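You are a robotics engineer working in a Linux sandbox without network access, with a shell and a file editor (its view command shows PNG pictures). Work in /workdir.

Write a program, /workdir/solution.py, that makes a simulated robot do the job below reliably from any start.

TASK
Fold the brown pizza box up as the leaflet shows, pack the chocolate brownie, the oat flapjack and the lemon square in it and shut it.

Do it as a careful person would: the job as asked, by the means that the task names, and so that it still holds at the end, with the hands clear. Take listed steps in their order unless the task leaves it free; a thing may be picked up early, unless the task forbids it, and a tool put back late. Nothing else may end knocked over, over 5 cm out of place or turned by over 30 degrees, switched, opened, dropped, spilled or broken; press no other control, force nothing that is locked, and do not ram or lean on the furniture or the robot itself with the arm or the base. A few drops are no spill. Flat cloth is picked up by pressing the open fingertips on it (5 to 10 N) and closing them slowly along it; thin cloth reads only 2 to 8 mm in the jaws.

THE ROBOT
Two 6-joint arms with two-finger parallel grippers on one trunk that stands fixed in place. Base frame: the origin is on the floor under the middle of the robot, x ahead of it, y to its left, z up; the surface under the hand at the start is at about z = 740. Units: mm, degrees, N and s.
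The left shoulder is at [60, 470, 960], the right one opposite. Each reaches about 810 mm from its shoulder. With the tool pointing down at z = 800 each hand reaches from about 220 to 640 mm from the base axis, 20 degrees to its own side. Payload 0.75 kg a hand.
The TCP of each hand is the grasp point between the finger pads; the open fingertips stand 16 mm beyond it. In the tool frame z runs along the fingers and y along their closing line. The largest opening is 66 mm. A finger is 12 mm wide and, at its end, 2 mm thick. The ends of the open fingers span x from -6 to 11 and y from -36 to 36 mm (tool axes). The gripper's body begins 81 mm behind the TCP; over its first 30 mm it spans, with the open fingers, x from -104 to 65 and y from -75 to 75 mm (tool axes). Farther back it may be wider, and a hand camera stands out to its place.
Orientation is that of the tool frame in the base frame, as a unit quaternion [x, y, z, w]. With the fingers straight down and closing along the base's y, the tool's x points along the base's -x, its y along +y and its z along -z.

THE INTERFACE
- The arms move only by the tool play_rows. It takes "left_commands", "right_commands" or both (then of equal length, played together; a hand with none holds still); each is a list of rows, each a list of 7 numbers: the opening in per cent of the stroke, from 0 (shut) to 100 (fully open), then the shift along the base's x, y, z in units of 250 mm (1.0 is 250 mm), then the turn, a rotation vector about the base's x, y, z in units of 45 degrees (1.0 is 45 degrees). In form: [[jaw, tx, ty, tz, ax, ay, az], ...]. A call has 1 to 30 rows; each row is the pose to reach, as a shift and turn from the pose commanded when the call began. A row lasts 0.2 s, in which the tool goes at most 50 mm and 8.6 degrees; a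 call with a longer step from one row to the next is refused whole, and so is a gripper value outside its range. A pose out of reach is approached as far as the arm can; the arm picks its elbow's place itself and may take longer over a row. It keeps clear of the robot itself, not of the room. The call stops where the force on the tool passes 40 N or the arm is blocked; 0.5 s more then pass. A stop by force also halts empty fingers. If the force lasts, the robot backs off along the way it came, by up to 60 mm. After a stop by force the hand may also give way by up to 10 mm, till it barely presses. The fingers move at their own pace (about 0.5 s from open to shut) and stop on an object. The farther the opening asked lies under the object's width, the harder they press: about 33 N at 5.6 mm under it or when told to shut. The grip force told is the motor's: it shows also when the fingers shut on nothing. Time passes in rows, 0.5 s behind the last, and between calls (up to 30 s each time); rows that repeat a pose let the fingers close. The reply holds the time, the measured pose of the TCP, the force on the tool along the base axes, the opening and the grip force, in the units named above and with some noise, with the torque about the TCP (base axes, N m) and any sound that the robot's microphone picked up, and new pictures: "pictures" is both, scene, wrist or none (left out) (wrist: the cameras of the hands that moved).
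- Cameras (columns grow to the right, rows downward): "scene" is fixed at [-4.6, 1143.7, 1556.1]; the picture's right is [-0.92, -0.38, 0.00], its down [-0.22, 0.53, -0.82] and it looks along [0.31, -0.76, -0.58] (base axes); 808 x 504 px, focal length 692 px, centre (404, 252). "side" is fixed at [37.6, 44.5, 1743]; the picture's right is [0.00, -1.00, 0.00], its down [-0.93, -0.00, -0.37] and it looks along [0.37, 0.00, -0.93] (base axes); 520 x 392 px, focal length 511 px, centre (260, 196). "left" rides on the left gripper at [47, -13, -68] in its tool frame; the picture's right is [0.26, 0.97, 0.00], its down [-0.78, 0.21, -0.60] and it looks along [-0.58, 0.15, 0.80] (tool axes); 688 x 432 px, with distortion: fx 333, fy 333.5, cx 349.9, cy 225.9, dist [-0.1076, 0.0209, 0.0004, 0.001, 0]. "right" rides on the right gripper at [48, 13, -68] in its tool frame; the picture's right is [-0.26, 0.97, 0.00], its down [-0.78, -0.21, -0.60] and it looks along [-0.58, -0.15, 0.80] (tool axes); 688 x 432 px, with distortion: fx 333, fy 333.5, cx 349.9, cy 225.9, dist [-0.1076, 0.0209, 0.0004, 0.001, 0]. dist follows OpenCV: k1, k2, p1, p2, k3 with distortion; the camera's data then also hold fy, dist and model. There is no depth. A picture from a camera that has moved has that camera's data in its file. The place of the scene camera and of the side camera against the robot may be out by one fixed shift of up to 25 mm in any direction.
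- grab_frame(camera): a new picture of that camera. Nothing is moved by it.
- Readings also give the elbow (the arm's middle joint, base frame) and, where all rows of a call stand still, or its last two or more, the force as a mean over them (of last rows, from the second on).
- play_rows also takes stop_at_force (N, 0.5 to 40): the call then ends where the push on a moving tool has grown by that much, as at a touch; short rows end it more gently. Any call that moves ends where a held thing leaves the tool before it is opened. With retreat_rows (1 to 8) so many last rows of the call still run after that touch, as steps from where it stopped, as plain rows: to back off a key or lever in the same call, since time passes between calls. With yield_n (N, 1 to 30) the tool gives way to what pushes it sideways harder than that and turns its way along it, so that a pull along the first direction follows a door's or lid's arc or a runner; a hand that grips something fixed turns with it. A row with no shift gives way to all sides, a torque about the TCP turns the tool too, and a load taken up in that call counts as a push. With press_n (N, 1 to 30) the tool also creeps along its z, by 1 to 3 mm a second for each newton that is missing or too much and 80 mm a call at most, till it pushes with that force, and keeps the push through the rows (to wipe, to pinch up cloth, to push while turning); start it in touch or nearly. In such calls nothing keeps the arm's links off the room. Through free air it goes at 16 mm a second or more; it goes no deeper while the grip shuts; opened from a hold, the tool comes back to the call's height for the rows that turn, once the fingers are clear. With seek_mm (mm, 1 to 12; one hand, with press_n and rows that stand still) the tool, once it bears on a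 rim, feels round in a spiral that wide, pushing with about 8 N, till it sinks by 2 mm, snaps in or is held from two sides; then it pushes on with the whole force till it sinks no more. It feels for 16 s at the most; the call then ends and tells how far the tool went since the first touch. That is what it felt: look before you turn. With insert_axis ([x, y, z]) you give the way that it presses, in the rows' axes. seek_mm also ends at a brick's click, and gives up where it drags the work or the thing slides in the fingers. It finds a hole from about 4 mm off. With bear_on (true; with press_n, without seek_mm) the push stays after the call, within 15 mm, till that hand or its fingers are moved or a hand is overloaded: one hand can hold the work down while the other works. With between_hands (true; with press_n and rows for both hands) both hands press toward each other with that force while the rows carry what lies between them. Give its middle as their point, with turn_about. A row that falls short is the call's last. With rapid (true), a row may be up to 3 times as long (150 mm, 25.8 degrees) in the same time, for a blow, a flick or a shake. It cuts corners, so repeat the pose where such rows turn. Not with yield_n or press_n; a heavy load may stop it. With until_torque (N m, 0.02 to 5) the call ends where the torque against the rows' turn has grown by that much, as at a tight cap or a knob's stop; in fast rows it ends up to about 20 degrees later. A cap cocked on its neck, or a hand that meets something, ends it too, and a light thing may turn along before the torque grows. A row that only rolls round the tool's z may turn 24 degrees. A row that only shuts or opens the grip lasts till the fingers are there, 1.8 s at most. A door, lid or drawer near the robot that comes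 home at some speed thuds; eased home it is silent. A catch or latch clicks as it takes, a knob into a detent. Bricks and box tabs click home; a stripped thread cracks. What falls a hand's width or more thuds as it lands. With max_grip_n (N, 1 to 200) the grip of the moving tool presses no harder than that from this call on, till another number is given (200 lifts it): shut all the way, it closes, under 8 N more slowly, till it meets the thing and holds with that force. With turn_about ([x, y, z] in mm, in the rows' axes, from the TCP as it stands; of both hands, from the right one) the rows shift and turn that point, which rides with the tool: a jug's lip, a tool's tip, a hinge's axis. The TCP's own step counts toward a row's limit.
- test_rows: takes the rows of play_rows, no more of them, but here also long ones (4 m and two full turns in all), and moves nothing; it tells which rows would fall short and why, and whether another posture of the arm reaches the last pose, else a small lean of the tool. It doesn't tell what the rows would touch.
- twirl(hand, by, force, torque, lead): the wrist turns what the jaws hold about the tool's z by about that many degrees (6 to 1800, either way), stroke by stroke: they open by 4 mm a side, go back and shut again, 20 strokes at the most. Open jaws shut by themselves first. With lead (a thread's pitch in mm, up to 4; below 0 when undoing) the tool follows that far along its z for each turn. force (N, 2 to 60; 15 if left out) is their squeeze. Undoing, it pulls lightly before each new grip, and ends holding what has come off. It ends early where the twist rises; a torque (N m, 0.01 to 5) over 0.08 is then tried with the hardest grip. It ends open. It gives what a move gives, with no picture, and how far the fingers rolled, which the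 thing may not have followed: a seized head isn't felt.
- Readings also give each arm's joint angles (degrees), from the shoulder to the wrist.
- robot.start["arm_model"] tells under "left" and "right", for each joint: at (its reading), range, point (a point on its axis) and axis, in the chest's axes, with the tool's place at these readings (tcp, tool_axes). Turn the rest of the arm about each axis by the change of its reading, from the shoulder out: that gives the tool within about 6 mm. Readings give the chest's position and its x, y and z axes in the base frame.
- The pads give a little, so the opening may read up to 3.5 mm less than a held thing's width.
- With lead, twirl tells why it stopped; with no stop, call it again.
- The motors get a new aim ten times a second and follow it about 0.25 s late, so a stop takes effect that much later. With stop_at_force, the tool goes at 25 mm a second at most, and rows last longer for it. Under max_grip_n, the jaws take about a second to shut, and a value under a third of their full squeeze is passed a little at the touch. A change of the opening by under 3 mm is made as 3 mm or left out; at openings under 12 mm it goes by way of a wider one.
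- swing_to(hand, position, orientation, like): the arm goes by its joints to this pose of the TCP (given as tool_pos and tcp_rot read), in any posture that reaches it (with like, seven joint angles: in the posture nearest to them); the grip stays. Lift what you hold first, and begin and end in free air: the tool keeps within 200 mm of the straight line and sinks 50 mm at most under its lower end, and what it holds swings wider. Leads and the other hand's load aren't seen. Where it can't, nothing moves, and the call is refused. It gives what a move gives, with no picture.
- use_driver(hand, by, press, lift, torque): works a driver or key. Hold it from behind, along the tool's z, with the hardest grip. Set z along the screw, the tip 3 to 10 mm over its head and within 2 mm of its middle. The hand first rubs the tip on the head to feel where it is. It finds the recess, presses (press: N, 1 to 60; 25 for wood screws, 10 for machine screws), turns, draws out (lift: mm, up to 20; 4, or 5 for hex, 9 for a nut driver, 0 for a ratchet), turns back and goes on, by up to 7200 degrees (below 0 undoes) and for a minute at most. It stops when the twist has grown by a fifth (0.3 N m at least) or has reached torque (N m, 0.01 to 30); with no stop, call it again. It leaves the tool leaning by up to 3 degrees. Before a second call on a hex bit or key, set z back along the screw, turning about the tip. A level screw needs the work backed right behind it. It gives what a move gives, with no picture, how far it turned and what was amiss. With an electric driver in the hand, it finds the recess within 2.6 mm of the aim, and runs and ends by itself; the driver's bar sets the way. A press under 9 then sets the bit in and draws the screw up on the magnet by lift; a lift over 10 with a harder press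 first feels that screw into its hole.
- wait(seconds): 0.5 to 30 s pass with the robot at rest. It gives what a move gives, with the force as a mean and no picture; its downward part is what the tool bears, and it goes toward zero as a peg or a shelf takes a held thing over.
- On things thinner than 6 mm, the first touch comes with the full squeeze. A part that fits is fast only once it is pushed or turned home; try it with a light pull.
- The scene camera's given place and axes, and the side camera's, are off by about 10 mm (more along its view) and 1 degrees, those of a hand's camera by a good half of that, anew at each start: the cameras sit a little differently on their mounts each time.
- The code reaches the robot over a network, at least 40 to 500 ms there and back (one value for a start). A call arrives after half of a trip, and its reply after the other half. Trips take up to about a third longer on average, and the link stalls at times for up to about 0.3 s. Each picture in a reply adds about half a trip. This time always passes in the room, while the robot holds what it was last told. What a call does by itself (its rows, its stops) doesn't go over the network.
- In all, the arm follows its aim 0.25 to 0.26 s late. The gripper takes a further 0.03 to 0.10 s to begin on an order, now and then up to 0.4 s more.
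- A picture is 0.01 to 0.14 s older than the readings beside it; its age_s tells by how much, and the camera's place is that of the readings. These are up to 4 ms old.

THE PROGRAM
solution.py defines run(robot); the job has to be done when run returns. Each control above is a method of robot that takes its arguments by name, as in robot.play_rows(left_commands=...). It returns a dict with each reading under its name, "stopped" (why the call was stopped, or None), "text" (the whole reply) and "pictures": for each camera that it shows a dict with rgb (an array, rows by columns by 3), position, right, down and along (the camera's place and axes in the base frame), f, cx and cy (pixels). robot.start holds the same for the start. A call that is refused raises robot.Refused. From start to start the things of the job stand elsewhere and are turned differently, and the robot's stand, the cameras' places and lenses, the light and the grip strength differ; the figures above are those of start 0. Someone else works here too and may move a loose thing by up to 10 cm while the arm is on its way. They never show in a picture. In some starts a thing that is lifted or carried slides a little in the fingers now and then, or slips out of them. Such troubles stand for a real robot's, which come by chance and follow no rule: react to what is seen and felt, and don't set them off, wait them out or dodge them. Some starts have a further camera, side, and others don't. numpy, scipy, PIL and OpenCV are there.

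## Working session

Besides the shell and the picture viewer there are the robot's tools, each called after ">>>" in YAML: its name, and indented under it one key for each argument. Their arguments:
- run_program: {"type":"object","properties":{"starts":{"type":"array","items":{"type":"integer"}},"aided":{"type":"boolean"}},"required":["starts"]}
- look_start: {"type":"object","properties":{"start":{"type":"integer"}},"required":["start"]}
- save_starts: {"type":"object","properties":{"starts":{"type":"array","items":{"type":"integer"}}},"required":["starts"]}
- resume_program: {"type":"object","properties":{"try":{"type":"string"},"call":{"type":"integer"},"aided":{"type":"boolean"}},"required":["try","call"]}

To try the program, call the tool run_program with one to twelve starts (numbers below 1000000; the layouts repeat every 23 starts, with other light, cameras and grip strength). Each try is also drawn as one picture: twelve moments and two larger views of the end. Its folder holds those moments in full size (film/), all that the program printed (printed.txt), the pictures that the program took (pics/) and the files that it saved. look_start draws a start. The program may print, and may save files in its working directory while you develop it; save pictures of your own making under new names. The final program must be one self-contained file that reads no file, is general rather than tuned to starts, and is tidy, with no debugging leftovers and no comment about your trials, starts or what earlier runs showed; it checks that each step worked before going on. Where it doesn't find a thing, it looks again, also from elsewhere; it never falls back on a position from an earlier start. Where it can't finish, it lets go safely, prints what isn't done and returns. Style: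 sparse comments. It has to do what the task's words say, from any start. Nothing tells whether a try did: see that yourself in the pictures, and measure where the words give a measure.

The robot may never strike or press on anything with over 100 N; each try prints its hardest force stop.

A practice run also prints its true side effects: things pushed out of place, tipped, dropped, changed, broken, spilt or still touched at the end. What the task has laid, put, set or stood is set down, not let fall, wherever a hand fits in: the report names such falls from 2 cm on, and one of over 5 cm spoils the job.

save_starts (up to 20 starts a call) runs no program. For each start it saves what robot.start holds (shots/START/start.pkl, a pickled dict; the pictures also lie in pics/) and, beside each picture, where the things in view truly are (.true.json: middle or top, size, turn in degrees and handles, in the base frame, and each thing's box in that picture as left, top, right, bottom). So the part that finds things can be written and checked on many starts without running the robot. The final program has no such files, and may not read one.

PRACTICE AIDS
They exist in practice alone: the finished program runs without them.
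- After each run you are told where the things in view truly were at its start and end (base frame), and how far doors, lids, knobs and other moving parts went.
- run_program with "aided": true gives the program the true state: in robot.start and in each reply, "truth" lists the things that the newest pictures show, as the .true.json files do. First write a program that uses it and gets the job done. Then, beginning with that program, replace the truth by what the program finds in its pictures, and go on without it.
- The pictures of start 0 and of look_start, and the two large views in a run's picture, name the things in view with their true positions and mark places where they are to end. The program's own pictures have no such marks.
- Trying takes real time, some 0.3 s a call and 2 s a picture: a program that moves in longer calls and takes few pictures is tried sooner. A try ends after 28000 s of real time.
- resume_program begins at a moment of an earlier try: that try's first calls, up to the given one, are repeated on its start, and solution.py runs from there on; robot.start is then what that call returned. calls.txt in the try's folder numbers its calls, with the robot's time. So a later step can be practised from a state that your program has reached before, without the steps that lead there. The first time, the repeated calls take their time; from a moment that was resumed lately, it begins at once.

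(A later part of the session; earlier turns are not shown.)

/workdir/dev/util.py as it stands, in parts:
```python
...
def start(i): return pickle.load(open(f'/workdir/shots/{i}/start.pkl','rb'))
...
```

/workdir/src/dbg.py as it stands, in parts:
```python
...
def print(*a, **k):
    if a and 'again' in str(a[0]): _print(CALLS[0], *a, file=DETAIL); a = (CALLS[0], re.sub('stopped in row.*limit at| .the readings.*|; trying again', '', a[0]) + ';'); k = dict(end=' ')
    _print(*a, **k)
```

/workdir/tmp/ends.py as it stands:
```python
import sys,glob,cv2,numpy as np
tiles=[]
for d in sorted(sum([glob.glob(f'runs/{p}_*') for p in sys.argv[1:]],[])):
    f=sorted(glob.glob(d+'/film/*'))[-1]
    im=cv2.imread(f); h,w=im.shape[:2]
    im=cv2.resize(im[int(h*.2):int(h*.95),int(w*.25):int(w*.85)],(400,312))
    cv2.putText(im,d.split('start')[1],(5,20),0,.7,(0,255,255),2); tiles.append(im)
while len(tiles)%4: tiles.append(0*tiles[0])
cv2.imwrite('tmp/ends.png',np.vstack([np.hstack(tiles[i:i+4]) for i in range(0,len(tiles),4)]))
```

>>> run_program:
  starts: [118,119,120,121,122]

```text
start 118: the program ran to its end; ended at 2270 s after 858 calls; force stops 2, the hardest at 40 N; side effects: none; picture: runs/114_start118/film.png
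truly, at the start (base frame, mm): brown pizza box middle [434.0, 145.0, 741.0], turned 12.0 degrees; chocolate brownie middle [422.0, -262.0, 758.0], turned -18.0 degrees; brown pizza box inside top [433.0, 146.0, 743.0], turned 12.0 degrees; oat flapjack middle [454.0, -188.0, 757.0], turned -28.0 degrees; lemon square middle [486.0, -115.0, 757.0], turned -21.0 degrees; white serving board middle [454.0, -188.0, 744.0], turned -24.0 degrees; brown pizza box left side middle [328.0, 123.0, 741.0], turned to 0.0 degrees (shut 90.0, open 0.0); brown pizza box left front ear middle [351.0, 10.0, 741.0], turned to -0.0 degrees (shut 90.0, open 0.0); brown pizza box left back ear middle [305.0, 233.0, 741.0], turned to 0.0 degrees (shut 90.0, open 0.0); brown pizza box inner wall middle [467.0, -20.0, 741.0], turned to 0.0 degrees (shut 90.0, open 0.0); brown pizza box wall top middle [462.0, 7.0, 741.0], turned to -0.0 degrees (shut 90.0, open 0.0); brown pizza box front wall middle [456.0, 34.0, 741.0], turned to -0.0 degrees (shut 90.0, open 0.0); brown pizza box back wall middle [411.0, 256.0, 741.0], turned to -0.0 degrees (shut 90.0, open 0.0); brown pizza box left lid wing middle [293.0, 345.0, 741.0], turned to 0.0 degrees (shut 90.0, open 0.0); brown pizza box right side middle [540.0, 166.0, 741.0], turned to 0.0 degrees (shut 90.0, open 0.0); brown pizza box lid middle [389.0, 361.0, 741.0], turned to 0.0 degrees (shut 90.0, open 0.0)
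truly, at the end (base frame, mm): brown pizza box middle [366.0, 46.0, 741.0], turned 0.0 degrees; chocolate brownie middle [347.0, 10.0, 753.0], turned 13.0 degrees; brown pizza box inside top [366.0, 48.0, 743.0], turned 0.0 degrees; oat flapjack middle [331.0, 82.0, 752.0], turned -104.0 degrees; lemon square middle [401.0, 47.0, 752.0], turned -107.0 degrees; brown pizza box lid middle [366.0, 53.0, 790.0], turned to 92.5 degrees (shut 90.0, open 0.0); brown pizza box left lid wing middle [288.0, 49.0, 771.0], turned to 97.0 degrees (shut 90.0, open 0.0); brown pizza box left back ear middle [308.0, 132.0, 766.0], turned to 89.4 degrees (shut 90.0, open 0.0); brown pizza box left side middle [281.0, 45.0, 766.0], turned to 89.3 degrees (shut 90.0, open 0.0); brown pizza box back wall middle [365.0, 136.0, 766.0], turned to 87.4 degrees (shut 90.0, open 0.0); brown pizza box wall top middle [366.0, -40.0, 790.0], turned to 90.1 degrees (shut 90.0, open 0.0); brown pizza box right back ear middle [422.0, 132.0, 766.0], turned to 89.4 degrees (shut 90.0, open 0.0); brown pizza box right lid wing middle [443.0, 50.0, 771.0], turned to 97.8 degrees (shut 90.0, open 0.0); brown pizza box lid flap middle [366.0, -32.0, 770.0], turned to 87.1 degrees (shut 90.0, open 0.0); brown pizza box left front ear middle [311.0, -40.0, 766.0], turned to 89.6 degrees (shut 90.0, open 0.0); brown pizza box inner wall middle [366.0, -36.0, 766.0], turned to 89.1 degrees (shut 90.0, open 0.0)
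truly, parts that move: brown pizza box left side turns from 90 (shut) to 0 (open) degrees: 0 at the start, 0 to 142.8 on the way, 89.3 at the end; brown pizza box left front ear turns from 90 (shut) to 0 (open) degrees: -0 at the start, -14.2 to 155.2 on the way, 89.6 at the end; brown pizza box left back ear turns from 90 (shut) to 0 (open) degrees: 0 at the start, -14.4 to 156.1 on the way, 89.4 at the end; brown pizza box inner wall turns from 90 (shut) to 0 (open) degrees: 0 at the start, 0 to 110.2 on the way, 89.1 at the end; brown pizza box wall top turns from 90 (shut) to 0 (open) degrees: -0 at the start, -0.3 to 96.7 on the way, 90.1 at the end; brown pizza box front wall turns from 90 (shut) to 0 (open) degrees: -0 at the start, -2.8 to 90.4 on the way, 89.4 at the end; brown pizza box back wall turns from 90 (shut) to 0 (open) degrees: -0 at the start, -0.7 to 90.5 on the way, 87.4 at the end; brown pizza box left lid wing turns from 90 (shut) to 0 (open) degrees: 0 at the start, 0 to 162.8 on the way, 97 at the end
the lemon square is not in the hand; trying again
The box is folded, packed and shut.

start 119: the program ran to its end; ended at 2287 s after 910 calls; force stops 0; side effects: none; picture: runs/114_start119/film.png
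truly, at the start (base frame, mm): brown pizza box middle [476.0, 265.0, 741.0], turned 30.0 degrees; chocolate brownie middle [655.0, -205.0, 758.0], turned 79.0 degrees; brown pizza box inside top [475.0, 267.0, 743.0], turned 30.0 degrees; oat flapjack middle [578.0, -182.0, 757.0], turned 69.0 degrees; lemon square middle [502.0, -159.0, 757.0], turned 76.0 degrees; brown pizza box left side middle [382.0, 212.0, 741.0], turned to 0.0 degrees (shut 90.0, open 0.0); brown pizza box left front ear middle [438.0, 112.0, 741.0], turned to -0.0 degrees (shut 90.0, open 0.0); brown pizza box left back ear middle [326.0, 310.0, 741.0], turned to 0.0 degrees (shut 90.0, open 0.0); brown pizza box front wall middle [532.0, 167.0, 741.0], turned to -0.0 degrees (shut 90.0, open 0.0); white serving board middle [578.0, -182.0, 744.0], turned 73.0 degrees; brown pizza box wall top middle [545.0, 143.0, 741.0], turned to -0.0 degrees (shut 90.0, open 0.0); brown pizza box inner wall middle [558.0, 120.0, 741.0], turned to 0.0 degrees (shut 90.0, open 0.0); brown pizza box back wall middle [420.0, 364.0, 741.0], turned to -0.0 degrees (shut 90.0, open 0.0); brown pizza box left lid wing middle [279.0, 412.0, 741.0], turned to 0.0 degrees (shut 90.0, open 0.0); brown pizza box right side middle [570.0, 319.0, 741.0], turned to -0.0 degrees (shut 90.0, open 0.0); brown pizza box right front ear middle [626.0, 219.0, 741.0], turned to -0.0 degrees (shut 90.0, open 0.0)
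truly, at the end (base frame, mm): brown pizza box middle [405.0, 107.0, 741.0], turned -1.0 degrees; chocolate brownie middle [443.0, 122.0, 753.0], turned 88.0 degrees; brown pizza box inside top [405.0, 108.0, 743.0], turned -1.0 degrees; oat flapjack middle [373.0, 144.0, 752.0], turned 97.0 degrees; lemon square middle [385.0, 71.0, 752.0], turned 90.0 degrees; brown pizza box left lid wing middle [327.0, 112.0, 770.0], turned to 94.7 degrees (shut 90.0, open 0.0); brown pizza box lid middle [405.0, 114.0, 788.0], turned to 93.3 degrees (shut 90.0, open 0.0); brown pizza box left side middle [321.0, 108.0, 766.0], turned to 90.1 degrees (shut 90.0, open 0.0); brown pizza box wall top middle [404.0, 21.0, 790.0], turned to 90.4 degrees (shut 90.0, open 0.0); brown pizza box back wall middle [406.0, 197.0, 766.0], turned to 87.5 degrees (shut 90.0, open 0.0); brown pizza box left front ear middle [349.0, 21.0, 765.0], turned to 89.6 degrees (shut 90.0, open 0.0); brown pizza box lid flap middle [404.0, 29.0, 768.0], turned to 86.3 degrees (shut 90.0, open 0.0); brown pizza box inner wall middle [404.0, 24.0, 766.0], turned to 88.8 degrees (shut 90.0, open 0.0); brown pizza box front wall middle [404.0, 17.0, 766.0], turned to 89.4 degrees (shut 90.0, open 0.0); brown pizza box right back ear middle [464.0, 192.0, 766.0], turned to 89.5 degrees (shut 90.0, open 0.0); brown pizza box right lid wing middle [482.0, 110.0, 770.0], turned to 97.8 degrees (shut 90.0, open 0.0)
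truly, parts that move: brown pizza box left side turns from 90 (shut) to 0 (open) degrees: 0 at the start, 0 to 147.1 on the way, 90.1 at the end; brown pizza box left front ear turns from 90 (shut) to 0 (open) degrees: -0 at the start, -26.3 to 153.2 on the way, 89.6 at the end; brown pizza box left back ear turns from 90 (shut) to 0 (open) degrees: 0 at the start, -26.8 to 156.1 on the way, 89.9 at the end; brown pizza box front wall turns from 90 (shut) to 0 (open) degrees: -0 at the start, -3.2 to 90.4 on the way, 89.4 at the end; brown pizza box wall top turns from 90 (shut) to 0 (open) degrees: -0 at the start, -0.3 to 97.4 on the way, 90.4 at the end; brown pizza box inner wall turns from 90 (shut) to 0 (open) degrees: 0 at the start, -0.1 to 109.7 on the way, 88.8 at the end; brown pizza box back wall turns from 90 (shut) to 0 (open) degrees: -0 at the start, -1.1 to 90.5 on the way, 87.5 at the end; brown pizza box left lid wing turns from 90 (shut) to 0 (open) degrees: 0 at the start, 0 to 158.4 on the way, 94.7 at the end
The box is folded, packed and shut.

start 120: the program ran to its end; ended at 2169 s after 874 calls; force stops 1, the hardest at 40 N; side effects: none; picture: runs/114_start120/film.png
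truly, at the start (base frame, mm): brown pizza box middle [446.0, 151.0, 741.0], turned -17.0 degrees; chocolate brownie middle [581.0, -244.0, 758.0], turned 31.0 degrees; brown pizza box inside top [446.0, 153.0, 743.0], turned -17.0 degrees; oat flapjack middle [547.0, -172.0, 757.0], turned 21.0 degrees; lemon square middle [513.0, -99.0, 757.0], turned 28.0 degrees; brown pizza box left side middle [343.0, 184.0, 741.0], turned to 0.0 degrees (shut 90.0, open 0.0); brown pizza box left front ear middle [308.0, 74.0, 741.0], turned to -0.0 degrees (shut 90.0, open 0.0); brown pizza box inner wall middle [396.0, -9.0, 741.0], turned to 0.0 degrees (shut 90.0, open 0.0); brown pizza box front wall middle [412.0, 43.0, 741.0], turned to -0.0 degrees (shut 90.0, open 0.0); brown pizza box left back ear middle [376.0, 291.0, 741.0], turned to 0.0 degrees (shut 90.0, open 0.0); brown pizza box wall top middle [404.0, 17.0, 741.0], turned to -0.0 degrees (shut 90.0, open 0.0); brown pizza box back wall middle [480.0, 259.0, 741.0], turned to -0.0 degrees (shut 90.0, open 0.0); white serving board middle [547.0, -172.0, 744.0], turned 25.0 degrees; brown pizza box right front ear middle [514.0, 9.0, 741.0], turned to -0.0 degrees (shut 90.0, open 0.0); brown pizza box right side middle [549.0, 119.0, 741.0], turned to 0.0 degrees (shut 90.0, open 0.0); brown pizza box left lid wing middle [419.0, 395.0, 741.0], turned to 0.0 degrees (shut 90.0, open 0.0)
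truly, at the end (base frame, mm): brown pizza box middle [403.0, 47.0, 741.0], turned 0.0 degrees; chocolate brownie middle [364.0, 29.0, 753.0], turned 7.0 degrees; brown pizza box inside top [403.0, 49.0, 743.0], turned 0.0 degrees; oat flapjack middle [433.0, 19.0, 752.0], turned 58.0 degrees; lemon square middle [399.0, 87.0, 752.0], turned 50.0 degrees; brown pizza box lid middle [403.0, 54.0, 789.0], turned to 93.1 degrees (shut 90.0, open 0.0); brown pizza box left lid wing middle [325.0, 51.0, 770.0], turned to 96.3 degrees (shut 90.0, open 0.0); brown pizza box left side middle [319.0, 46.0, 766.0], turned to 89.5 degrees (shut 90.0, open 0.0); brown pizza box left back ear middle [345.0, 133.0, 766.0], turned to 89.6 degrees (shut 90.0, open 0.0); brown pizza box back wall middle [402.0, 137.0, 766.0], turned to 87.5 degrees (shut 90.0, open 0.0); brown pizza box wall top middle [404.0, -39.0, 789.0], turned to 91.8 degrees (shut 90.0, open 0.0); brown pizza box left front ear middle [349.0, -39.0, 766.0], turned to 89.6 degrees (shut 90.0, open 0.0); brown pizza box lid flap middle [403.0, -31.0, 768.0], turned to 86.5 degrees (shut 90.0, open 0.0); brown pizza box right back ear middle [460.0, 133.0, 766.0], turned to 89.4 degrees (shut 90.0, open 0.0); brown pizza box inner wall middle [404.0, -35.0, 766.0], turned to 87.3 degrees (shut 90.0, open 0.0); brown pizza box front wall middle [404.0, -42.0, 766.0], turned to 89.4 degrees (shut 90.0, open 0.0)
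truly, parts that move: brown pizza box left side turns from 90 (shut) to 0 (open) degrees: 0 at the start, 0 to 146.1 on the way, 89.5 at the end; brown pizza box left front ear turns from 90 (shut) to 0 (open) degrees: -0 at the start, -23.5 to 155.3 on the way, 89.6 at the end; brown pizza box inner wall turns from 90 (shut) to 0 (open) degrees: 0 at the start, -0.2 to 107.7 on the way, 87.3 at the end; brown pizza box front wall turns from 90 (shut) to 0 (open) degrees: -0 at the start, -2 to 90.5 on the way, 89.4 at the end; brown pizza box left back ear turns from 90 (shut) to 0 (open) degrees: 0 at the start, -23.9 to 156.6 on the way, 89.6 at the end; brown pizza box wall top turns from 90 (shut) to 0 (open) degrees: -0 at the start, -0.3 to 99.7 on the way, 91.8 at the end; brown pizza box back wall turns from 90 (shut) to 0 (open) degrees: -0 at the start, -1 to 90.5 on the way, 87.5 at the end; brown pizza box right front ear turns from 90 (shut) to 0 (open) degrees: -0 at the start, -23.4 to 152.8 on the way, 89.6 at the end
the lemon square is not in the hand; trying again
The box is folded, packed and shut.

start 121: the program ran to its end; ended at 2130 s after 808 calls; force stops 0; side effects: none; picture: runs/114_start121/film.png
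truly, at the start (base frame, mm): brown pizza box middle [495.0, 247.0, 741.0], turned 20.0 degrees; chocolate brownie middle [468.0, -50.0, 758.0], turned -115.0 degrees; brown pizza box inside top [495.0, 249.0, 743.0], turned 20.0 degrees; oat flapjack middle [537.0, -91.0, 757.0], turned -125.0 degrees; lemon square middle [605.0, -132.0, 757.0], turned -118.0 degrees; brown pizza box left side middle [394.0, 210.0, 741.0], turned to 0.0 degrees (shut 90.0, open 0.0); brown pizza box left back ear middle [355.0, 316.0, 741.0], turned to 0.0 degrees (shut 90.0, open 0.0); brown pizza box left front ear middle [433.0, 102.0, 741.0], turned to -0.0 degrees (shut 90.0, open 0.0); brown pizza box back wall middle [457.0, 354.0, 741.0], turned to -0.0 degrees (shut 90.0, open 0.0); brown pizza box front wall middle [534.0, 141.0, 741.0], turned to -0.0 degrees (shut 90.0, open 0.0); brown pizza box wall top middle [543.0, 115.0, 741.0], turned to -0.0 degrees (shut 90.0, open 0.0); white serving board middle [537.0, -91.0, 744.0], turned -121.0 degrees; brown pizza box left lid wing middle [326.0, 425.0, 741.0], turned to 0.0 degrees (shut 90.0, open 0.0); brown pizza box inner wall middle [553.0, 90.0, 741.0], turned to 0.0 degrees (shut 90.0, open 0.0); brown pizza box right side middle [597.0, 284.0, 741.0], turned to 0.0 degrees (shut 90.0, open 0.0); brown pizza box lid middle [420.0, 455.0, 741.0], turned to 0.0 degrees (shut 90.0, open 0.0)
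truly, at the end (base frame, mm): brown pizza box middle [412.0, 106.0, 741.0], turned 9.0 degrees; chocolate brownie middle [444.0, 156.0, 753.0], turned 3.0 degrees; brown pizza box inside top [412.0, 108.0, 743.0], turned 9.0 degrees; oat flapjack middle [431.0, 80.0, 752.0], turned -78.0 degrees; lemon square middle [372.0, 126.0, 752.0], turned -68.0 degrees; brown pizza box lid middle [411.0, 112.0, 788.0], turned to 92.4 degrees (shut 90.0, open 0.0); brown pizza box left lid wing middle [335.0, 97.0, 769.0], turned to 96.4 degrees (shut 90.0, open 0.0); brown pizza box left side middle [329.0, 92.0, 766.0], turned to 89.3 degrees (shut 90.0, open 0.0); brown pizza box left back ear middle [342.0, 181.0, 766.0], turned to 89.5 degrees (shut 90.0, open 0.0); brown pizza box back wall middle [397.0, 194.0, 766.0], turned to 88.7 degrees (shut 90.0, open 0.0); brown pizza box wall top middle [426.0, 21.0, 790.0], turned to 90.3 degrees (shut 90.0, open 0.0); brown pizza box left front ear middle [371.0, 12.0, 766.0], turned to 89.6 degrees (shut 90.0, open 0.0); brown pizza box right back ear middle [455.0, 200.0, 766.0], turned to 89.5 degrees (shut 90.0, open 0.0); brown pizza box lid flap middle [425.0, 29.0, 766.0], turned to 87.5 degrees (shut 90.0, open 0.0); brown pizza box inner wall middle [425.0, 25.0, 766.0], turned to 88.9 degrees (shut 90.0, open 0.0); brown pizza box front wall middle [426.0, 18.0, 766.0], turned to 89.4 degrees (shut 90.0, open 0.0)
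truly, parts that move: brown pizza box left side turns from 90 (shut) to 0 (open) degrees: 0 at the start, 0 to 146.2 on the way, 89.3 at the end; brown pizza box left back ear turns from 90 (shut) to 0 (open) degrees: 0 at the start, -24.1 to 156 on the way, 89.5 at the end; brown pizza box left front ear turns from 90 (shut) to 0 (open) degrees: -0 at the start, -23.6 to 155.9 on the way, 89.6 at the end; brown pizza box back wall turns from 90 (shut) to 0 (open) degrees: -0 at the start, -0.5 to 90.5 on the way, 88.7 at the end; brown pizza box front wall turns from 90 (shut) to 0 (open) degrees: -0 at the start, -1.4 to 90.6 on the way, 89.4 at the end; brown pizza box wall top turns from 90 (shut) to 0 (open) degrees: -0 at the start, -0.3 to 96.6 on the way, 90.3 at the end; brown pizza box left lid wing turns from 90 (shut) to 0 (open) degrees: 0 at the start, 0 to 161.1 on the way, 96.4 at the end; brown pizza box inner wall turns from 90 (shut) to 0 (open) degrees: 0 at the start, 0 to 109.9 on the way, 88.9 at the end
The box is folded, packed and shut.

start 122: the program ran to its end; ended at 2009 s after 816 calls; force stops 1, the hardest at 40 N; side effects: none; picture: runs/114_start122/film.png
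truly, at the start (base frame, mm): brown pizza box middle [518.0, 335.0, 741.0], turned -17.0 degrees; chocolate brownie middle [519.0, -2.0, 758.0], turned 121.0 degrees; brown pizza box inside top [518.0, 337.0, 743.0], turned -17.0 degrees; oat flapjack middle [446.0, -35.0, 757.0], turned 111.0 degrees; lemon square middle [373.0, -69.0, 757.0], turned 118.0 degrees; white serving board middle [446.0, -35.0, 744.0], turned 115.0 degrees; brown pizza box left front ear middle [381.0, 257.0, 741.0], turned to -0.0 degrees (shut 90.0, open 0.0); brown pizza box inner wall middle [468.0, 175.0, 741.0], turned to 0.0 degrees (shut 90.0, open 0.0); brown pizza box wall top middle [476.0, 201.0, 741.0], turned to -0.0 degrees (shut 90.0, open 0.0); brown pizza box front wall middle [484.0, 227.0, 741.0], turned to -0.0 degrees (shut 90.0, open 0.0); brown pizza box left side middle [414.0, 367.0, 741.0], turned to 0.0 degrees (shut 90.0, open 0.0); brown pizza box right front ear middle [587.0, 194.0, 741.0], turned to -0.0 degrees (shut 90.0, open 0.0); brown pizza box left back ear middle [448.0, 475.0, 741.0], turned to 0.0 degrees (shut 90.0, open 0.0); brown pizza box right side middle [621.0, 304.0, 741.0], turned to 0.0 degrees (shut 90.0, open 0.0); brown pizza box back wall middle [551.0, 444.0, 741.0], turned to -0.0 degrees (shut 90.0, open 0.0)
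truly, at the end (base frame, mm): brown pizza box middle [387.0, 139.0, 741.0], turned 1.0 degrees; chocolate brownie middle [350.0, 124.0, 753.0], turned 1.0 degrees; brown pizza box inside top [387.0, 141.0, 743.0], turned 1.0 degrees; oat flapjack middle [420.0, 113.0, 752.0], turned 97.0 degrees; lemon square middle [387.0, 185.0, 752.0], turned -129.0 degrees; brown pizza box lid middle [387.0, 145.0, 788.0], turned to 92.0 degrees (shut 90.0, open 0.0); brown pizza box left lid wing middle [308.0, 140.0, 769.0], turned to 92.7 degrees (shut 90.0, open 0.0); brown pizza box left side middle [303.0, 137.0, 766.0], turned to 89.4 degrees (shut 90.0, open 0.0); brown pizza box left back ear middle [328.0, 223.0, 766.0], turned to 90.2 degrees (shut 90.0, open 0.0); brown pizza box back wall middle [385.0, 228.0, 766.0], turned to 89.2 degrees (shut 90.0, open 0.0); brown pizza box wall top middle [388.0, 53.0, 789.0], turned to 90.7 degrees (shut 90.0, open 0.0); brown pizza box left front ear middle [333.0, 52.0, 766.0], turned to 89.6 degrees (shut 90.0, open 0.0); brown pizza box lid flap middle [388.0, 60.0, 766.0], turned to 88.0 degrees (shut 90.0, open 0.0); brown pizza box inner wall middle [388.0, 57.0, 766.0], turned to 88.5 degrees (shut 90.0, open 0.0); brown pizza box right back ear middle [443.0, 226.0, 766.0], turned to 89.5 degrees (shut 90.0, open 0.0); brown pizza box front wall middle [388.0, 50.0, 766.0], turned to 89.4 degrees (shut 90.0, open 0.0)
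truly, parts that move: brown pizza box left front ear turns from 90 (shut) to 0 (open) degrees: -0 at the start, -27.8 to 155 on the way, 89.6 at the end; brown pizza box inner wall turns from 90 (shut) to 0 (open) degrees: 0 at the start, -0.7 to 109.9 on the way, 88.5 at the end; brown pizza box wall top turns from 90 (shut) to 0 (open) degrees: -0 at the start, -0.3 to 96.1 on the way, 90.7 at the end; brown pizza box front wall turns from 90 (shut) to 0 (open) degrees: -0 at the start, -2.4 to 90.5 on the way, 89.4 at the end; brown pizza box left side turns from 90 (shut) to 0 (open) degrees: 0 at the start, 0 to 148 on the way, 89.4 at the end; brown pizza box right front ear turns from 90 (shut) to 0 (open) degrees: -0 at the start, -11.8 to 154.5 on the way, 89.6 at the end; brown pizza box left back ear turns from 90 (shut) to 0 (open) degrees: 0 at the start, -27.8 to 156 on the way, 90.2 at the end; brown pizza box right side turns from 90 (shut) to 0 (open) degrees: 0 at the start, 0 to 141.8 on the way, 89.3 at the end
the right hand was stopped: stopped in row 5 (right hand): the force on the tool passed its limit at 40 N (the readings are from after the stop); the commanded pose is now the measured one; trying again
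The box is folded, packed and shut.
```

```bash
cd /workdir; python3 tmp/ends.py 113 114; for s in 118 120 122; do echo == $s; grep -n swing runs/114_start$s/calls.txt | tr '\n' ';'; echo; grep -n wait runs/114_start$s/calls.txt | cut -d: -f2 | tr '\n' ';'; echo; done; ls runs/114_start118/pics | tail -70 | grep png | tr '\n' ' '; cat runs/114_start118/pics/$(ls runs/114_start118/pics | grep json | tail -1)
```

```text
== 118
1:1 0.9 s swing_to;2:2 1.9 s swing_to;93:93 226.4 s swing_to;228:228 593.3 s swing_to;465:465 1236.7 s swing_to;629:629 1640.1 s swing_to;
130 340.8 s wait;217 561.7 s wait;236 619.3 s wait;242 643.1 s wait;248 665.8 s wait;259 698.6 s wait;339 910.8 s wait;352 971.4 s wait;407 1117.5 s wait;483 1307.5 s wait;528 1432.3 s wait;637 1682.6 s wait;656 1763.6 s wait;848 2243.7 s wait;
== 120
1:1 0.8 s swing_to;2:2 1.6 s swing_to;69:69 168.8 s swing_to;179:179 416.4 s swing_to;209:209 549.4 s swing_to;
113 287.5 s wait;190 472.5 s wait;201 527.0 s wait;218 578.8 s wait;225 605.1 s wait;232 631.8 s wait;244 667.9 s wait;352 913.2 s wait;365 970.6 s wait;423 1110.7 s wait;486 1260.3 s wait;565 1447.5 s wait;646 1621.5 s wait;665 1697.7 s wait;864 2146.2 s wait;
== 122
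1:1 0.8 s swing_to;2:2 1.6 s swing_to;303:303 737.1 s swing_to;308:308 745.6 s swing_to;
125 285.9 s wait;196 457.3 s wait;225 535.0 s wait;232 562.9 s wait;238 584.1 s wait;249 614.5 s wait;324 804.2 s wait;337 861.0 s wait;391 989.5 s wait;465 1158.7 s wait;527 1318.6 s wait;616 1507.5 s wait;635 1583.9 s wait;806 1984.8 s wait;
754_right.png 769_left.png 771_left.png 774_left.png 776_left.png 779_right.png 781_right.png 785_right.png 799_left.png 802_left.png 805_left.png 807_left.png 810_right.png 812_right.png 816_right.png 827_left.png 829_left.png 832_left.png 834_left.png 836_left.png 838_left.png 841_left.png 843_left.png 846_left.png 848_left.png 852_right.png 854_right.png 858_right.png 872_left.png 874_left.png 877_left.png 879_left.png 920_left.png 922_left.png 924_left.png {"position": [253.8, 99.2, 1078.5], "right": [-0.0247, 0.9979, -0.0594], "down": [0.7578, 0.0574, 0.65], "along": [0.6522, -0.029, -0.7575], "f": 333.0, "cx": 349.9, "cy": 225.9, "fy": 333.5, "dist": [-0.1076, 0.0209, 0.0004, 0.001, 0], "model": "radial", "age_s": 0.02}
```

View /workdir/tmp/ends.png

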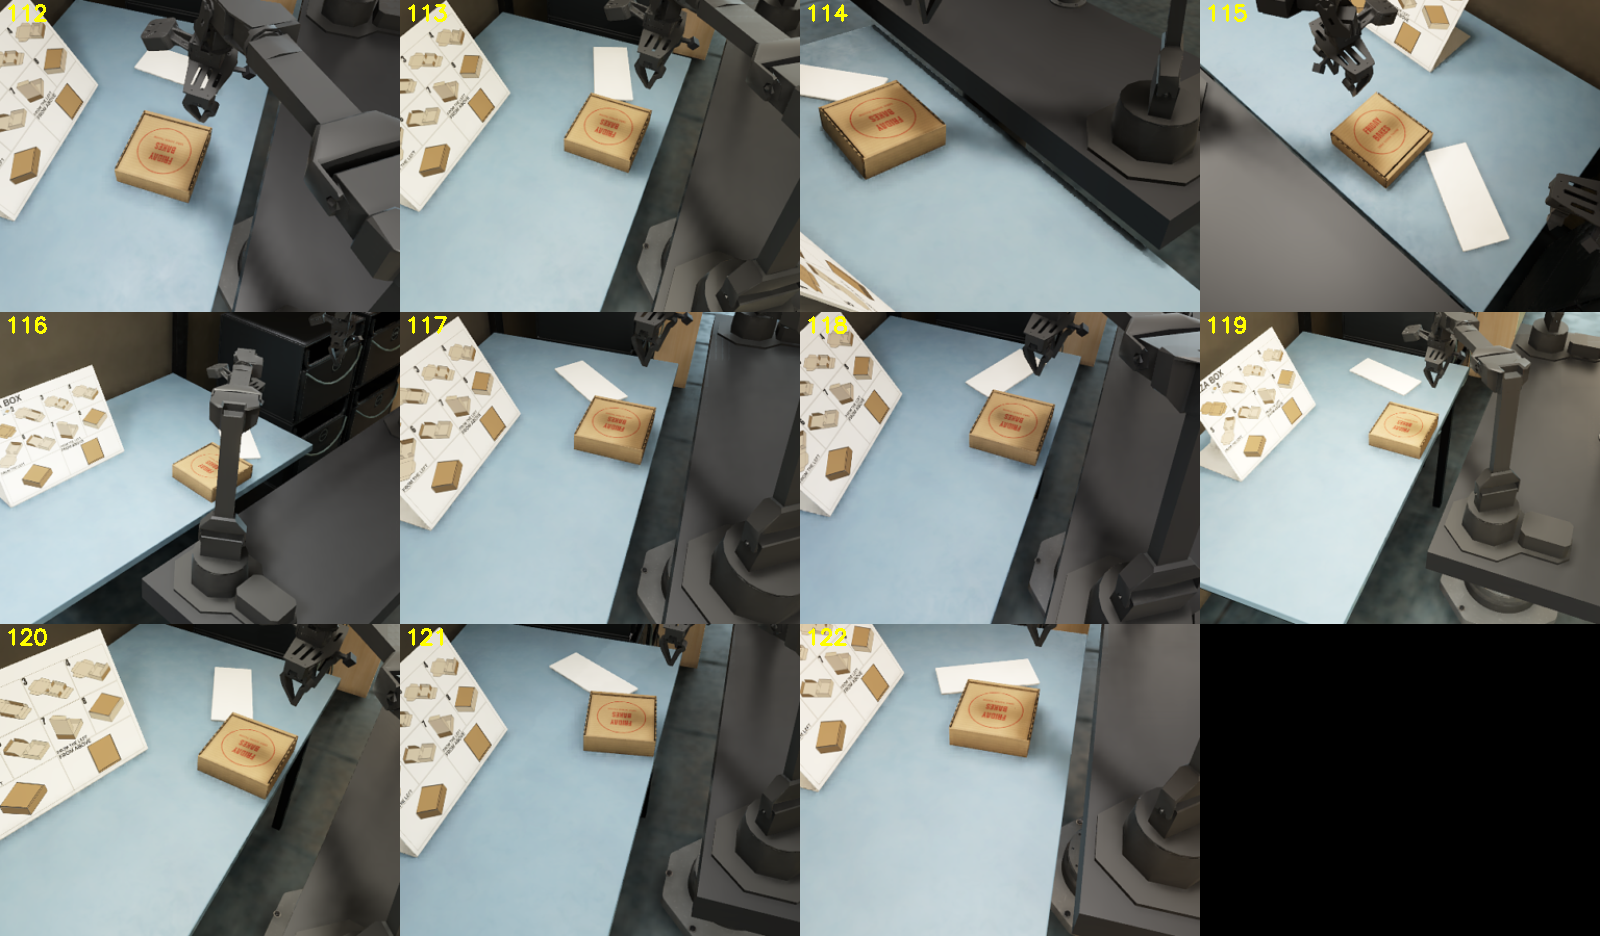

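```bash
cd /workdir && cat > tmp/seq.py <<'E'
import sys,glob,cv2,numpy as np
tiles=[]
for d,a,b in zip(sys.argv[1::3],sys.argv[2::3],sys.argv[3::3]):
    fs=[f for f in sorted(glob.glob(f'runs/{d}/pics/*_right.png'))][int(a):int(b) or None]
    for f in fs:
        im=cv2.resize(cv2.imread(f),(400,251))
        cv2.putText(im,d[-3:]+' '+f.split('/')[-1][:-4],(5,20),0,.6,(0,255,255),2); tiles.append(im)
while len(tiles)%3: tiles.append(0*tiles[0])
cv2.imwrite('tmp/seq.png',np.vstack([np.hstack(tiles[i:i+3]) for i in range(0,len(tiles),3)]))
E
python3 tmp/seq.py 114_start118 -6 0 114_start120 -6 0; sed -n 745,775p runs/114_start118/calls.txt | tr '\n' ';'
```

```text
745 1984.0 s play_rows;746 1985.0 s play_rows;747 1988.1 s play_rows;748 1989.1 s play_rows;749 1991.7 s play_rows;750 1994.5 s play_rows;751 1995.7 s play_rows;752 1996.7 s play_rows;753 1999.0 s play_rows;754 2001.2 s play_rows;755 2008.2 s play_rows;756 2009.8 s play_rows;757 2011.0 s play_rows;758 2012.2 s play_rows;759 2013.9 s play_rows;760 2017.3 s play_rows;761 2021.0 s play_rows;762 2023.5 s play_rows;763 2024.5 s play_rows;764 2027.5 s play_rows;765 2028.5 s play_rows;766 2030.2 s play_rows;767 2033.6 s play_rows;768 2034.6 s play_rows;769 2040.0 s play_rows;770 2041.0 s play_rows;771 2043.4 s play_rows;772 2044.3 s play_rows;773 2048.6 s play_rows;774 2049.6 s play_rows;775 2051.5 s play_rows;
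```

View /workdir/tmp/seq.png

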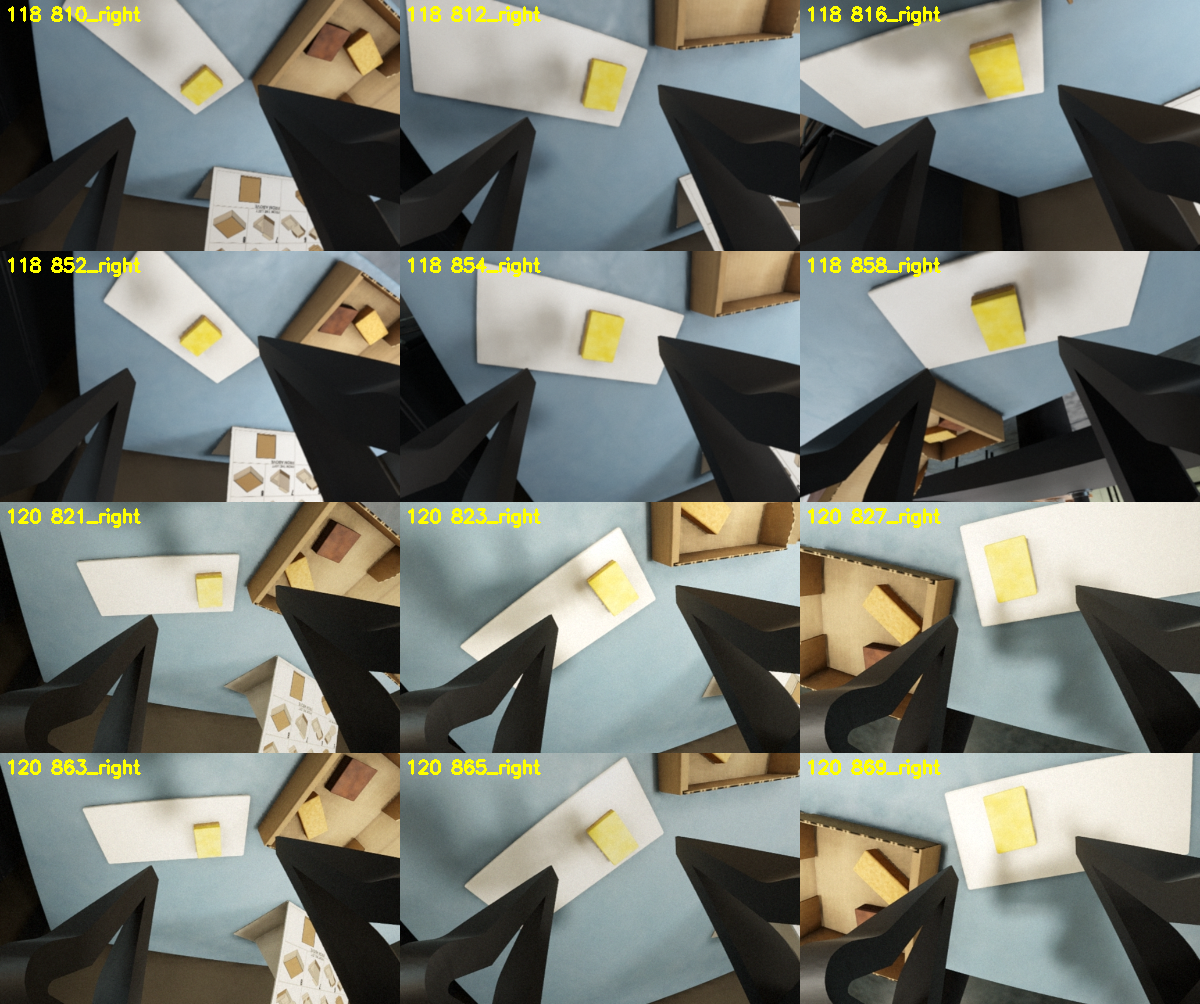

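```bash
cd /workdir && python3 - <<'E'
for s,a,b in ((118,746,800),(120,755,815)):
    L=[l.split() for l in open(f'runs/114_start{s}/calls.txt')]
    t=[float(l[1]) for l in L]
    print(s,' '.join(f'{i+1}:{t[i]-t[i-1]:.1f}' for i in range(a,b)))
E
ls runs/114_start120/pics | grep png | tail -42 | tr '\n' ' '; cat mk.py; cat exp/b.py; cat src/dbg.py | head -80
```

```text
118 747:3.1 748:1.0 749:2.6 750:2.8 751:1.2 752:1.0 753:2.3 754:2.2 755:7.0 756:1.6 757:1.2 758:1.2 759:1.7 760:3.4 761:3.7 762:2.5 763:1.0 764:3.0 765:1.0 766:1.7 767:3.4 768:1.0 769:5.4 770:1.0 771:2.4 772:0.9 773:4.3 774:1.0 775:1.9 776:3.4 777:1.0 778:3.0 779:1.0 780:2.6 781:2.2 782:0.9 783:2.5 784:1.0 785:4.9 786:2.2 787:0.9 788:3.0 789:0.9 790:2.7 791:5.0 792:1.2 793:0.9 794:2.4 795:1.9 796:6.0 797:1.6 798:1.8 799:5.8 800:1.8
120 756:0.8 757:2.9 758:0.8 759:4.3 760:2.4 761:0.8 762:2.3 763:0.8 764:2.0 765:5.8 766:1.0 767:0.8 768:2.0 769:2.0 770:8.6 771:1.4 772:1.0 773:1.2 774:1.5 775:3.0 776:5.6 777:2.4 778:0.8 779:2.6 780:0.8 781:1.3 782:3.4 783:0.8 784:4.4 785:0.7 786:2.1 787:0.8 788:2.5 789:0.8 790:1.4 791:3.4 792:0.8 793:2.2 794:0.7 795:2.2 796:2.2 797:0.7 798:3.0 799:0.7 800:4.2 801:2.4 802:0.8 803:2.5 804:0.8 805:2.0 806:6.0 807:1.0 808:0.8 809:1.9 810:2.0 811:4.6 812:1.4 813:1.5 814:3.4 815:1.6
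742_right.png 745_right.png 747_right.png 755_left.png 757_left.png 760_right.png 762_right.png 766_right.png 780_left.png 782_left.png 786_left.png 788_left.png 791_right.png 793_right.png 797_right.png 811_left.png 813_left.png 816_left.png 818_left.png 821_right.png 823_right.png 827_right.png 839_left.png 841_left.png 844_left.png 846_left.png 848_left.png 850_left.png 853_left.png 855_left.png 858_left.png 860_left.png 863_right.png 865_right.png 869_right.png 885_left.png 887_left.png 890_left.png 892_left.png 933_left.png 935_left.png 937_left.png import sys,pickle,py_compile,glob
# mk.py EXP [RUN STAGE]
s=''.join(open(f'/workdir/src/{f}.py').read() for f in('core','box','see','act','cake','job'))
if sys.argv[1]!='final':
    s+=open('/workdir/src/dbg.py').read()
    s+=f'STAGE={(sys.argv+[0,0])[3]!r}\n'
    if len(sys.argv)>2:
        import zlib,base64,pickletools
        s+='import zlib,base64\nBLOB=[]\n'
        for run in sys.argv[2].split(','):
            f=sorted(glob.glob(f'/workdir/runs/{run}/state_{sys.argv[3]}.pkl') or glob.glob(f'/workdir/runs/{run}*/state_{sys.argv[3]}.pkl'),key=len)[0]; blob=open(f,'rb').read()
            s+=f'BLOB.append(zlib.decompress(base64.b64decode({base64.b64encode(zlib.compress(blob))!r})))\n'
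            print(f,'call',[a for o,a,p in pickletools.genops(blob) if o.name.startswith('BININT')][0])
    s+=open(f'/workdir/exp/{sys.argv[1]}.py').read()
open('/workdir/solution.py','w').write(s); py_compile.compile('/workdir/solution.py',doraise=True)
STEPS='survey sides ears front_wall wall_top double_wall lid_edges back_wall pack shut'.split()
VERBOSE[0]=0; UNTIL=None
@guard
def run(j):
    for s in STEPS[STEPS.index(STAGE)+1 if STAGE in STEPS else 0:UNTIL]: j.persist(getattr(j,s)); mark(j,s)


import pickle, time, traceback, sys
np.set_printoptions(suppress=True, precision=1, linewidth=200)
LOG = []; TRUTH = {}; PREV = {}; STATE = {}
NAMES = {'left side': 'left side', 'right side': 'right side', 'front wall': 'front', 'wall top': 'top', 'inner wall': 'inner', 'back wall': 'back', 'lid': 'lid', 'lid flap': 'flap', 'left lid wing': 'left wing', 'right lid wing': 'right wing', 'left front ear': 'left front ear', 'right front ear': 'right front ear', 'left back ear': 'left back ear', 'right back ear': 'right back ear'}
SH = {'left side': 'LS', 'right side': 'RS', 'front': 'FW', 'top': 'WT', 'inner': 'IW', 'back': 'BW', 'lid': 'LID', 'flap': 'FL', 'left wing': 'LW', 'right wing': 'RW', 'left front ear': 'LFE', 'right front ear': 'RFE', 'left back ear': 'LBE', 'right back ear': 'RBE'}
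TB = Box(0, 0, 0); CALLS = [0]; VERBOSE = [1]
DETAIL = open('detail.txt', 'w')
def say(*a):
    print(CALLS[0], *a); print(CALLS[0], *a, file=DETAIL)
def detail(*a):
    print(CALLS[0], *a, file=DETAIL)
    if VERBOSE[0] > 1: print(CALLS[0], *a)
def absorb(r):
    for x in r.get('truth') or []:
        n = x['name'].replace('brown pizza ', '').replace('box ', ''); TRUTH[n] = x
        if n in NAMES: TB.angle[NAMES[n]] = x['now']
        if n == 'box': TB.x, TB.y, TB.yaw = *x['centre'][:2], x['yaw']
def changes():
    if 'box' not in TRUTH: return ''
    s = ''; t = TRUTH['box']
    b = f" T {TB.x:.0f},{TB.y:.0f},{TB.yaw:.0f}" + (f" z{t['centre'][2]-741.5:.0f} t{t['tilt']}" if t['tilt'] or t['centre'][2] > 743 else '')
    if b != PREV.get('b'): s += b
    PREV['b'] = b
    for n in CAKES:
        if n in TRUTH:
            x = TRUTH[n]; c = f" {n.split()[1][:4]}{TB.local(vec(*x['centre'])).round().astype(int) if abs(TB.local(vec(*x['centre']))[:2]).max()<100 else np.int32(x['centre'])}{x['yaw']:.0f}" + (f"t{x['tilt']}" if x['tilt'] else '')
            if c != PREV.get(n): s += c
            PREV[n] = c
    for n in SH:
        if abs(TB.angle[n] - PREV.get(n, 0)) > .9: s += f" {SH[n]}={TB.angle[n]:.0f}"; PREV[n] = TB.angle[n]
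    return s
class Spy:
    def __init__(s, robot): s.r = robot; s.start = robot.start; s.Refused = robot.Refused; absorb(robot.start); LOG.append(dict(robot.start, n=CALLS[0]))
    def __getattr__(s, name):
        def call(**k):
            who = [f.name for f in traceback.extract_stack()[:-1] if f.name not in ('play', 'follow', 'wrapped', 'run', '<module>', 'call', '_run_code', '_run_module_as_main', 'persist')][-3:]
            if SPY_PICS and name == 'play_rows' and k.get('pictures') == 'none' and set(who) & SPY_PICS: k['pictures'] = 'wrist'
            r = getattr(s.r, name)(**k); CALLS[0] += 1; absorb(r)
            LOG.append(dict({a: b for a, b in r.items() if a not in ('pictures', 'text', 'truth')}, n=CALLS[0], who=who, pictures={c: dict(p, rgb=cv2.imencode('.png', p['rgb'])[1]) for c, p in (r.get('pictures') or {}).items()}))
            line = '.'.join(who)
            j = STATE.get('job')
            if name == 'play_rows' and j:
                a = j.left if 'left_commands' in k else j.right; j.last = r; b = j.box or TB
                line += f" {a.name[0]}{b.local(a.at(vec(3.5,0,16))).round().astype(int)} F{(np.array(r[a.name+'_force'])@b.R).round().astype(int)} w{a.width():.0f}/{a.squeeze():.0f}"
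            detail(line + changes())
            if r.get('stopped'): detail('STOP', line, r['stopped'][:90])
            for l in r.get('text', '').split('\n'):
                if re.search('heard', l): detail('!!', who[-2:], l[:100])
            return r
        return call
SPY_PICS = set(); KEEP_PICS = True
def mark(j, tag):
    b = j.box
    print(CALLS[0], tag, end='; ')
    detail('==', tag, f'box {b.x:.0f},{b.y:.0f},{b.yaw:.0f}', ' '.join(f'{SH[n]}={b.angle[n]:.0f}' + (f'({TB.angle[n]:.0f})' if TRUTH and abs(TB.angle[n] - b.angle[n]) > 2.5 else '') for n in SH if abs(b.angle[n]) > .5))
    st = {k: v for k, v in vars(j).items() if k not in ('robot', 'last', 'arms', 'left', 'right', 'box', 'table', 'cakes')}; st['table'] = (j.table.edge, np.int16(j.table.gap))
    pickle.dump(dict(call=CALLS[0], cakes={n: (c.p, c.yaw) for n, c in j.cakes.items()}, box=(b.x, b.y, b.yaw, b.angle), st=st, tb=(TB.x, TB.y, TB.yaw, TB.angle), arms=[{k: v for k, v in vars(a).items() if k != 'rig'} for a in j.arms], cams=list(j.robot.start['pictures'])), open(f'state_{tag}.pkl', 'wb'))
def restore(robot, blob):
    s = min(map(pickle.loads, blob), key=lambda s: sum(np.abs(a['q'] - a['error'][:6] - np.array(robot.start[a['name'] + '_joint angles'])[JOINTS]).sum() for a in s['arms']))
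    CALLS[0] = s['call']; TB.x, TB.y, TB.yaw, TB.angle = s['tb']
    j = Job.__new__(Job); j.robot = Spy(robot); j.last = robot.start; vars(j).update(s['st']); j.box = Box(*s['box'])
    j.gains = s['st'].get('gains', dict.fromkeys(s['cams'], np.ones(3))); j.unsure = s['st'].get('unsure', {}); j.cramped = False; j.clicks = s['st'].get('clicks', 0); j.cakes = {n: Cake(n, *c) for n, c in s.get('cakes', {}).items()}
    j.table = Table.__new__(Table); j.table.grid = Grid((450, 200), (400, 650), 4); j.table.edge, j.table.gap = s['st']['table']
    j.robot.start = dict(robot.start, pictures=dict.fromkeys(s['cams']))
    j.arms = j.left, j.right = Arm.__new__(Arm), Arm.__new__(Arm)
    for a, d in zip(j.arms, s['arms']): a.adrift = False; a.gains = np.ones(3); vars(a).update(d); a.rig = j
    return j
BLOB = None
def guard(f):
    def run(robot):
        try:
            j = STATE['job'] = restore(robot, BLOB) if BLOB else Job(Spy(robot))
            f(j)
        except Trouble as e: say('TROUBLE', str(e)[:70], [f.name for f in traceback.extract_tb(e.__traceback__)][2:]); j.retire()
        except Exception as e: say('CRASH', repr(e)[:200], [(f.name, f.lineno) for f in traceback.extract_tb(e.__traceback__)][2:])
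        finally: pickle.dump(LOG, open('log.pkl', 'wb')); DETAIL.close()
    return run
```

```bash
cd /workdir && cmp solution.py tmp/solution_111.py && cat > solution.py <<'E'
def run(robot):
    def show(r):
        print(r['t'], r['right_tool_pos'], r['right_tcp_rot'], r['right_force'], r['right_grip_width'], r['right_grasp_force'])
        for x in r.get('truth') or []:
            if 'lemon' in x['name']: print('  ', x['centre'], x['yaw'], x['tilt'])
    show(robot.start)
    w = robot.start['right_grip_width'] / 0.66
    show(robot.play_rows(right_commands=[[min(w, 100), 0, 0, 0, 0, 0, 0]], pictures='both'))
E
```

```text
(no output)
```

>>> resume_program:
  try: "114_start120"
  call: 769
  aided: true

```text
start 120: the program ran to its end; ended at 1920 s after 1 calls; force stops 1, the hardest at 40 N; side effects: bake lemon is still touched; picture: runs/115_start120/film.png
truly, at the start (base frame, mm): brown pizza box middle [446.0, 151.0, 741.0], turned -17.0 degrees; chocolate brownie middle [581.0, -244.0, 758.0], turned 31.0 degrees; brown pizza box inside top [446.0, 153.0, 743.0], turned -17.0 degrees; oat flapjack middle [547.0, -172.0, 757.0], turned 21.0 degrees; lemon square middle [513.0, -99.0, 757.0], turned 28.0 degrees; brown pizza box left side middle [343.0, 184.0, 741.0], turned to 0.0 degrees (shut 90.0, open 0.0); brown pizza box left front ear middle [308.0, 74.0, 741.0], turned to -0.0 degrees (shut 90.0, open 0.0); brown pizza box inner wall middle [396.0, -9.0, 741.0], turned to 0.0 degrees (shut 90.0, open 0.0); brown pizza box front wall middle [412.0, 43.0, 741.0], turned to -0.0 degrees (shut 90.0, open 0.0); brown pizza box left back ear middle [376.0, 291.0, 741.0], turned to 0.0 degrees (shut 90.0, open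 0.0); brown pizza box wall top middle [404.0, 17.0, 741.0], turned to -0.0 degrees (shut 90.0, open 0.0); brown pizza box back wall middle [480.0, 259.0, 741.0], turned to -0.0 degrees (shut 90.0, open 0.0); white serving board middle [547.0, -172.0, 744.0], turned 25.0 degrees; brown pizza box right front ear middle [514.0, 9.0, 741.0], turned to -0.0 degrees (shut 90.0, open 0.0); brown pizza box right side middle [549.0, 119.0, 741.0], turned to 0.0 degrees (shut 90.0, open 0.0); brown pizza box left lid wing middle [419.0, 395.0, 741.0], turned to 0.0 degrees (shut 90.0, open 0.0)
truly, at the end (base frame, mm): brown pizza box middle [402.0, 50.0, 741.0], turned 0.0 degrees; chocolate brownie middle [364.0, 31.0, 753.0], turned 7.0 degrees; brown pizza box inside top [402.0, 51.0, 743.0], turned 0.0 degrees; oat flapjack middle [432.0, 22.0, 752.0], turned 58.0 degrees; lemon square middle [531.0, -122.0, 755.0], turned 29.0 degrees; brown pizza box right front ear middle [458.0, -36.0, 766.0], turned to 89.6 degrees (shut 90.0, open 0.0); white serving board middle [547.0, -171.0, 744.0], turned 25.0 degrees; brown pizza box front wall middle [403.0, -40.0, 766.0], turned to 89.4 degrees (shut 90.0, open 0.0); brown pizza box wall top middle [403.0, -36.0, 789.0], turned to 91.8 degrees (shut 90.0, open 0.0); brown pizza box inner wall middle [403.0, -33.0, 766.0], turned to 87.3 degrees (shut 90.0, open 0.0); brown pizza box right side middle [487.0, 50.0, 766.0], turned to 89.4 degrees (shut 90.0, open 0.0); brown pizza box lid flap middle [400.0, 304.0, 897.0], turned to 57.7 degrees (shut 90.0, open 0.0); brown pizza box left front ear middle [348.0, -37.0, 766.0], turned to 89.6 degrees (shut 90.0, open 0.0); brown pizza box left lid wing middle [323.0, 231.0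, 842.0], turned to 96.3 degrees (shut 90.0, open 0.0); brown pizza box right back ear middle [459.0, 136.0, 766.0], turned to 89.9 degrees (shut 90.0, open 0.0); brown pizza box left side middle [318.0, 49.0, 766.0], turned to 89.5 degrees (shut 90.0, open 0.0)
truly, parts that move: brown pizza box left side turns from 90 (shut) to 0 (open) degrees: 0 at the start, 0 to 146.1 on the way, 89.5 at the end; brown pizza box left front ear turns from 90 (shut) to 0 (open) degrees: -0 at the start, -23.5 to 155.3 on the way, 89.6 at the end; brown pizza box inner wall turns from 90 (shut) to 0 (open) degrees: 0 at the start, -0.2 to 107.7 on the way, 87.3 at the end; brown pizza box front wall turns from 90 (shut) to 0 (open) degrees: -0 at the start, -2 to 90.5 on the way, 89.4 at the end; brown pizza box left back ear turns from 90 (shut) to 0 (open) degrees: 0 at the start, -23.9 to 156.6 on the way, 90.3 at the end; brown pizza box wall top turns from 90 (shut) to 0 (open) degrees: -0 at the start, -0.3 to 99.7 on the way, 91.8 at the end; brown pizza box back wall turns from 90 (shut) to 0 (open) degrees: -0 at the start, -1 to 90.5 on the way, 39.7 at the end; brown pizza box right front ear turns from 90 (shut) to 0 (open) degrees: -0 at the start, -23.4 to 152.8 on the way, 89.6 at the end
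1918.9 [512.3, -102.8, 780.4] [0.959, 0.214, 0.173, -0.065] [-8.3, -6.8, 12.1] 60.1 0.3
   [530.0, -123.0, 755.0] 29.0 0
1919.6 [512.4, -102.8, 780.2] [0.959, 0.214, 0.173, -0.065] [-7.9, -5.6, 11.4] 60.1 0.1
   [531.0, -122.0, 755.0] 29.0 0
```

```bash
cd /workdir; d=$(ls -dt runs/* | head -1); echo $d; ls $d/pics | tail -8
```

```text
runs/115_start120
831_right.json
831_right.png
831_scene.json
831_scene.png
```

```bash
cd /workdir && cp tmp/solution_111.py solution.py && python3 - <<'E'
import cv2,numpy as np
a=cv2.imread('runs/115_start120/pics/831_right.png');b=cv2.imread('runs/115_start120/pics/831_scene.png')
cv2.imwrite('tmp/v.png',np.hstack([a,cv2.resize(b[60:276,330:674],(688,432))]))
E
```

```text
(no output)
```

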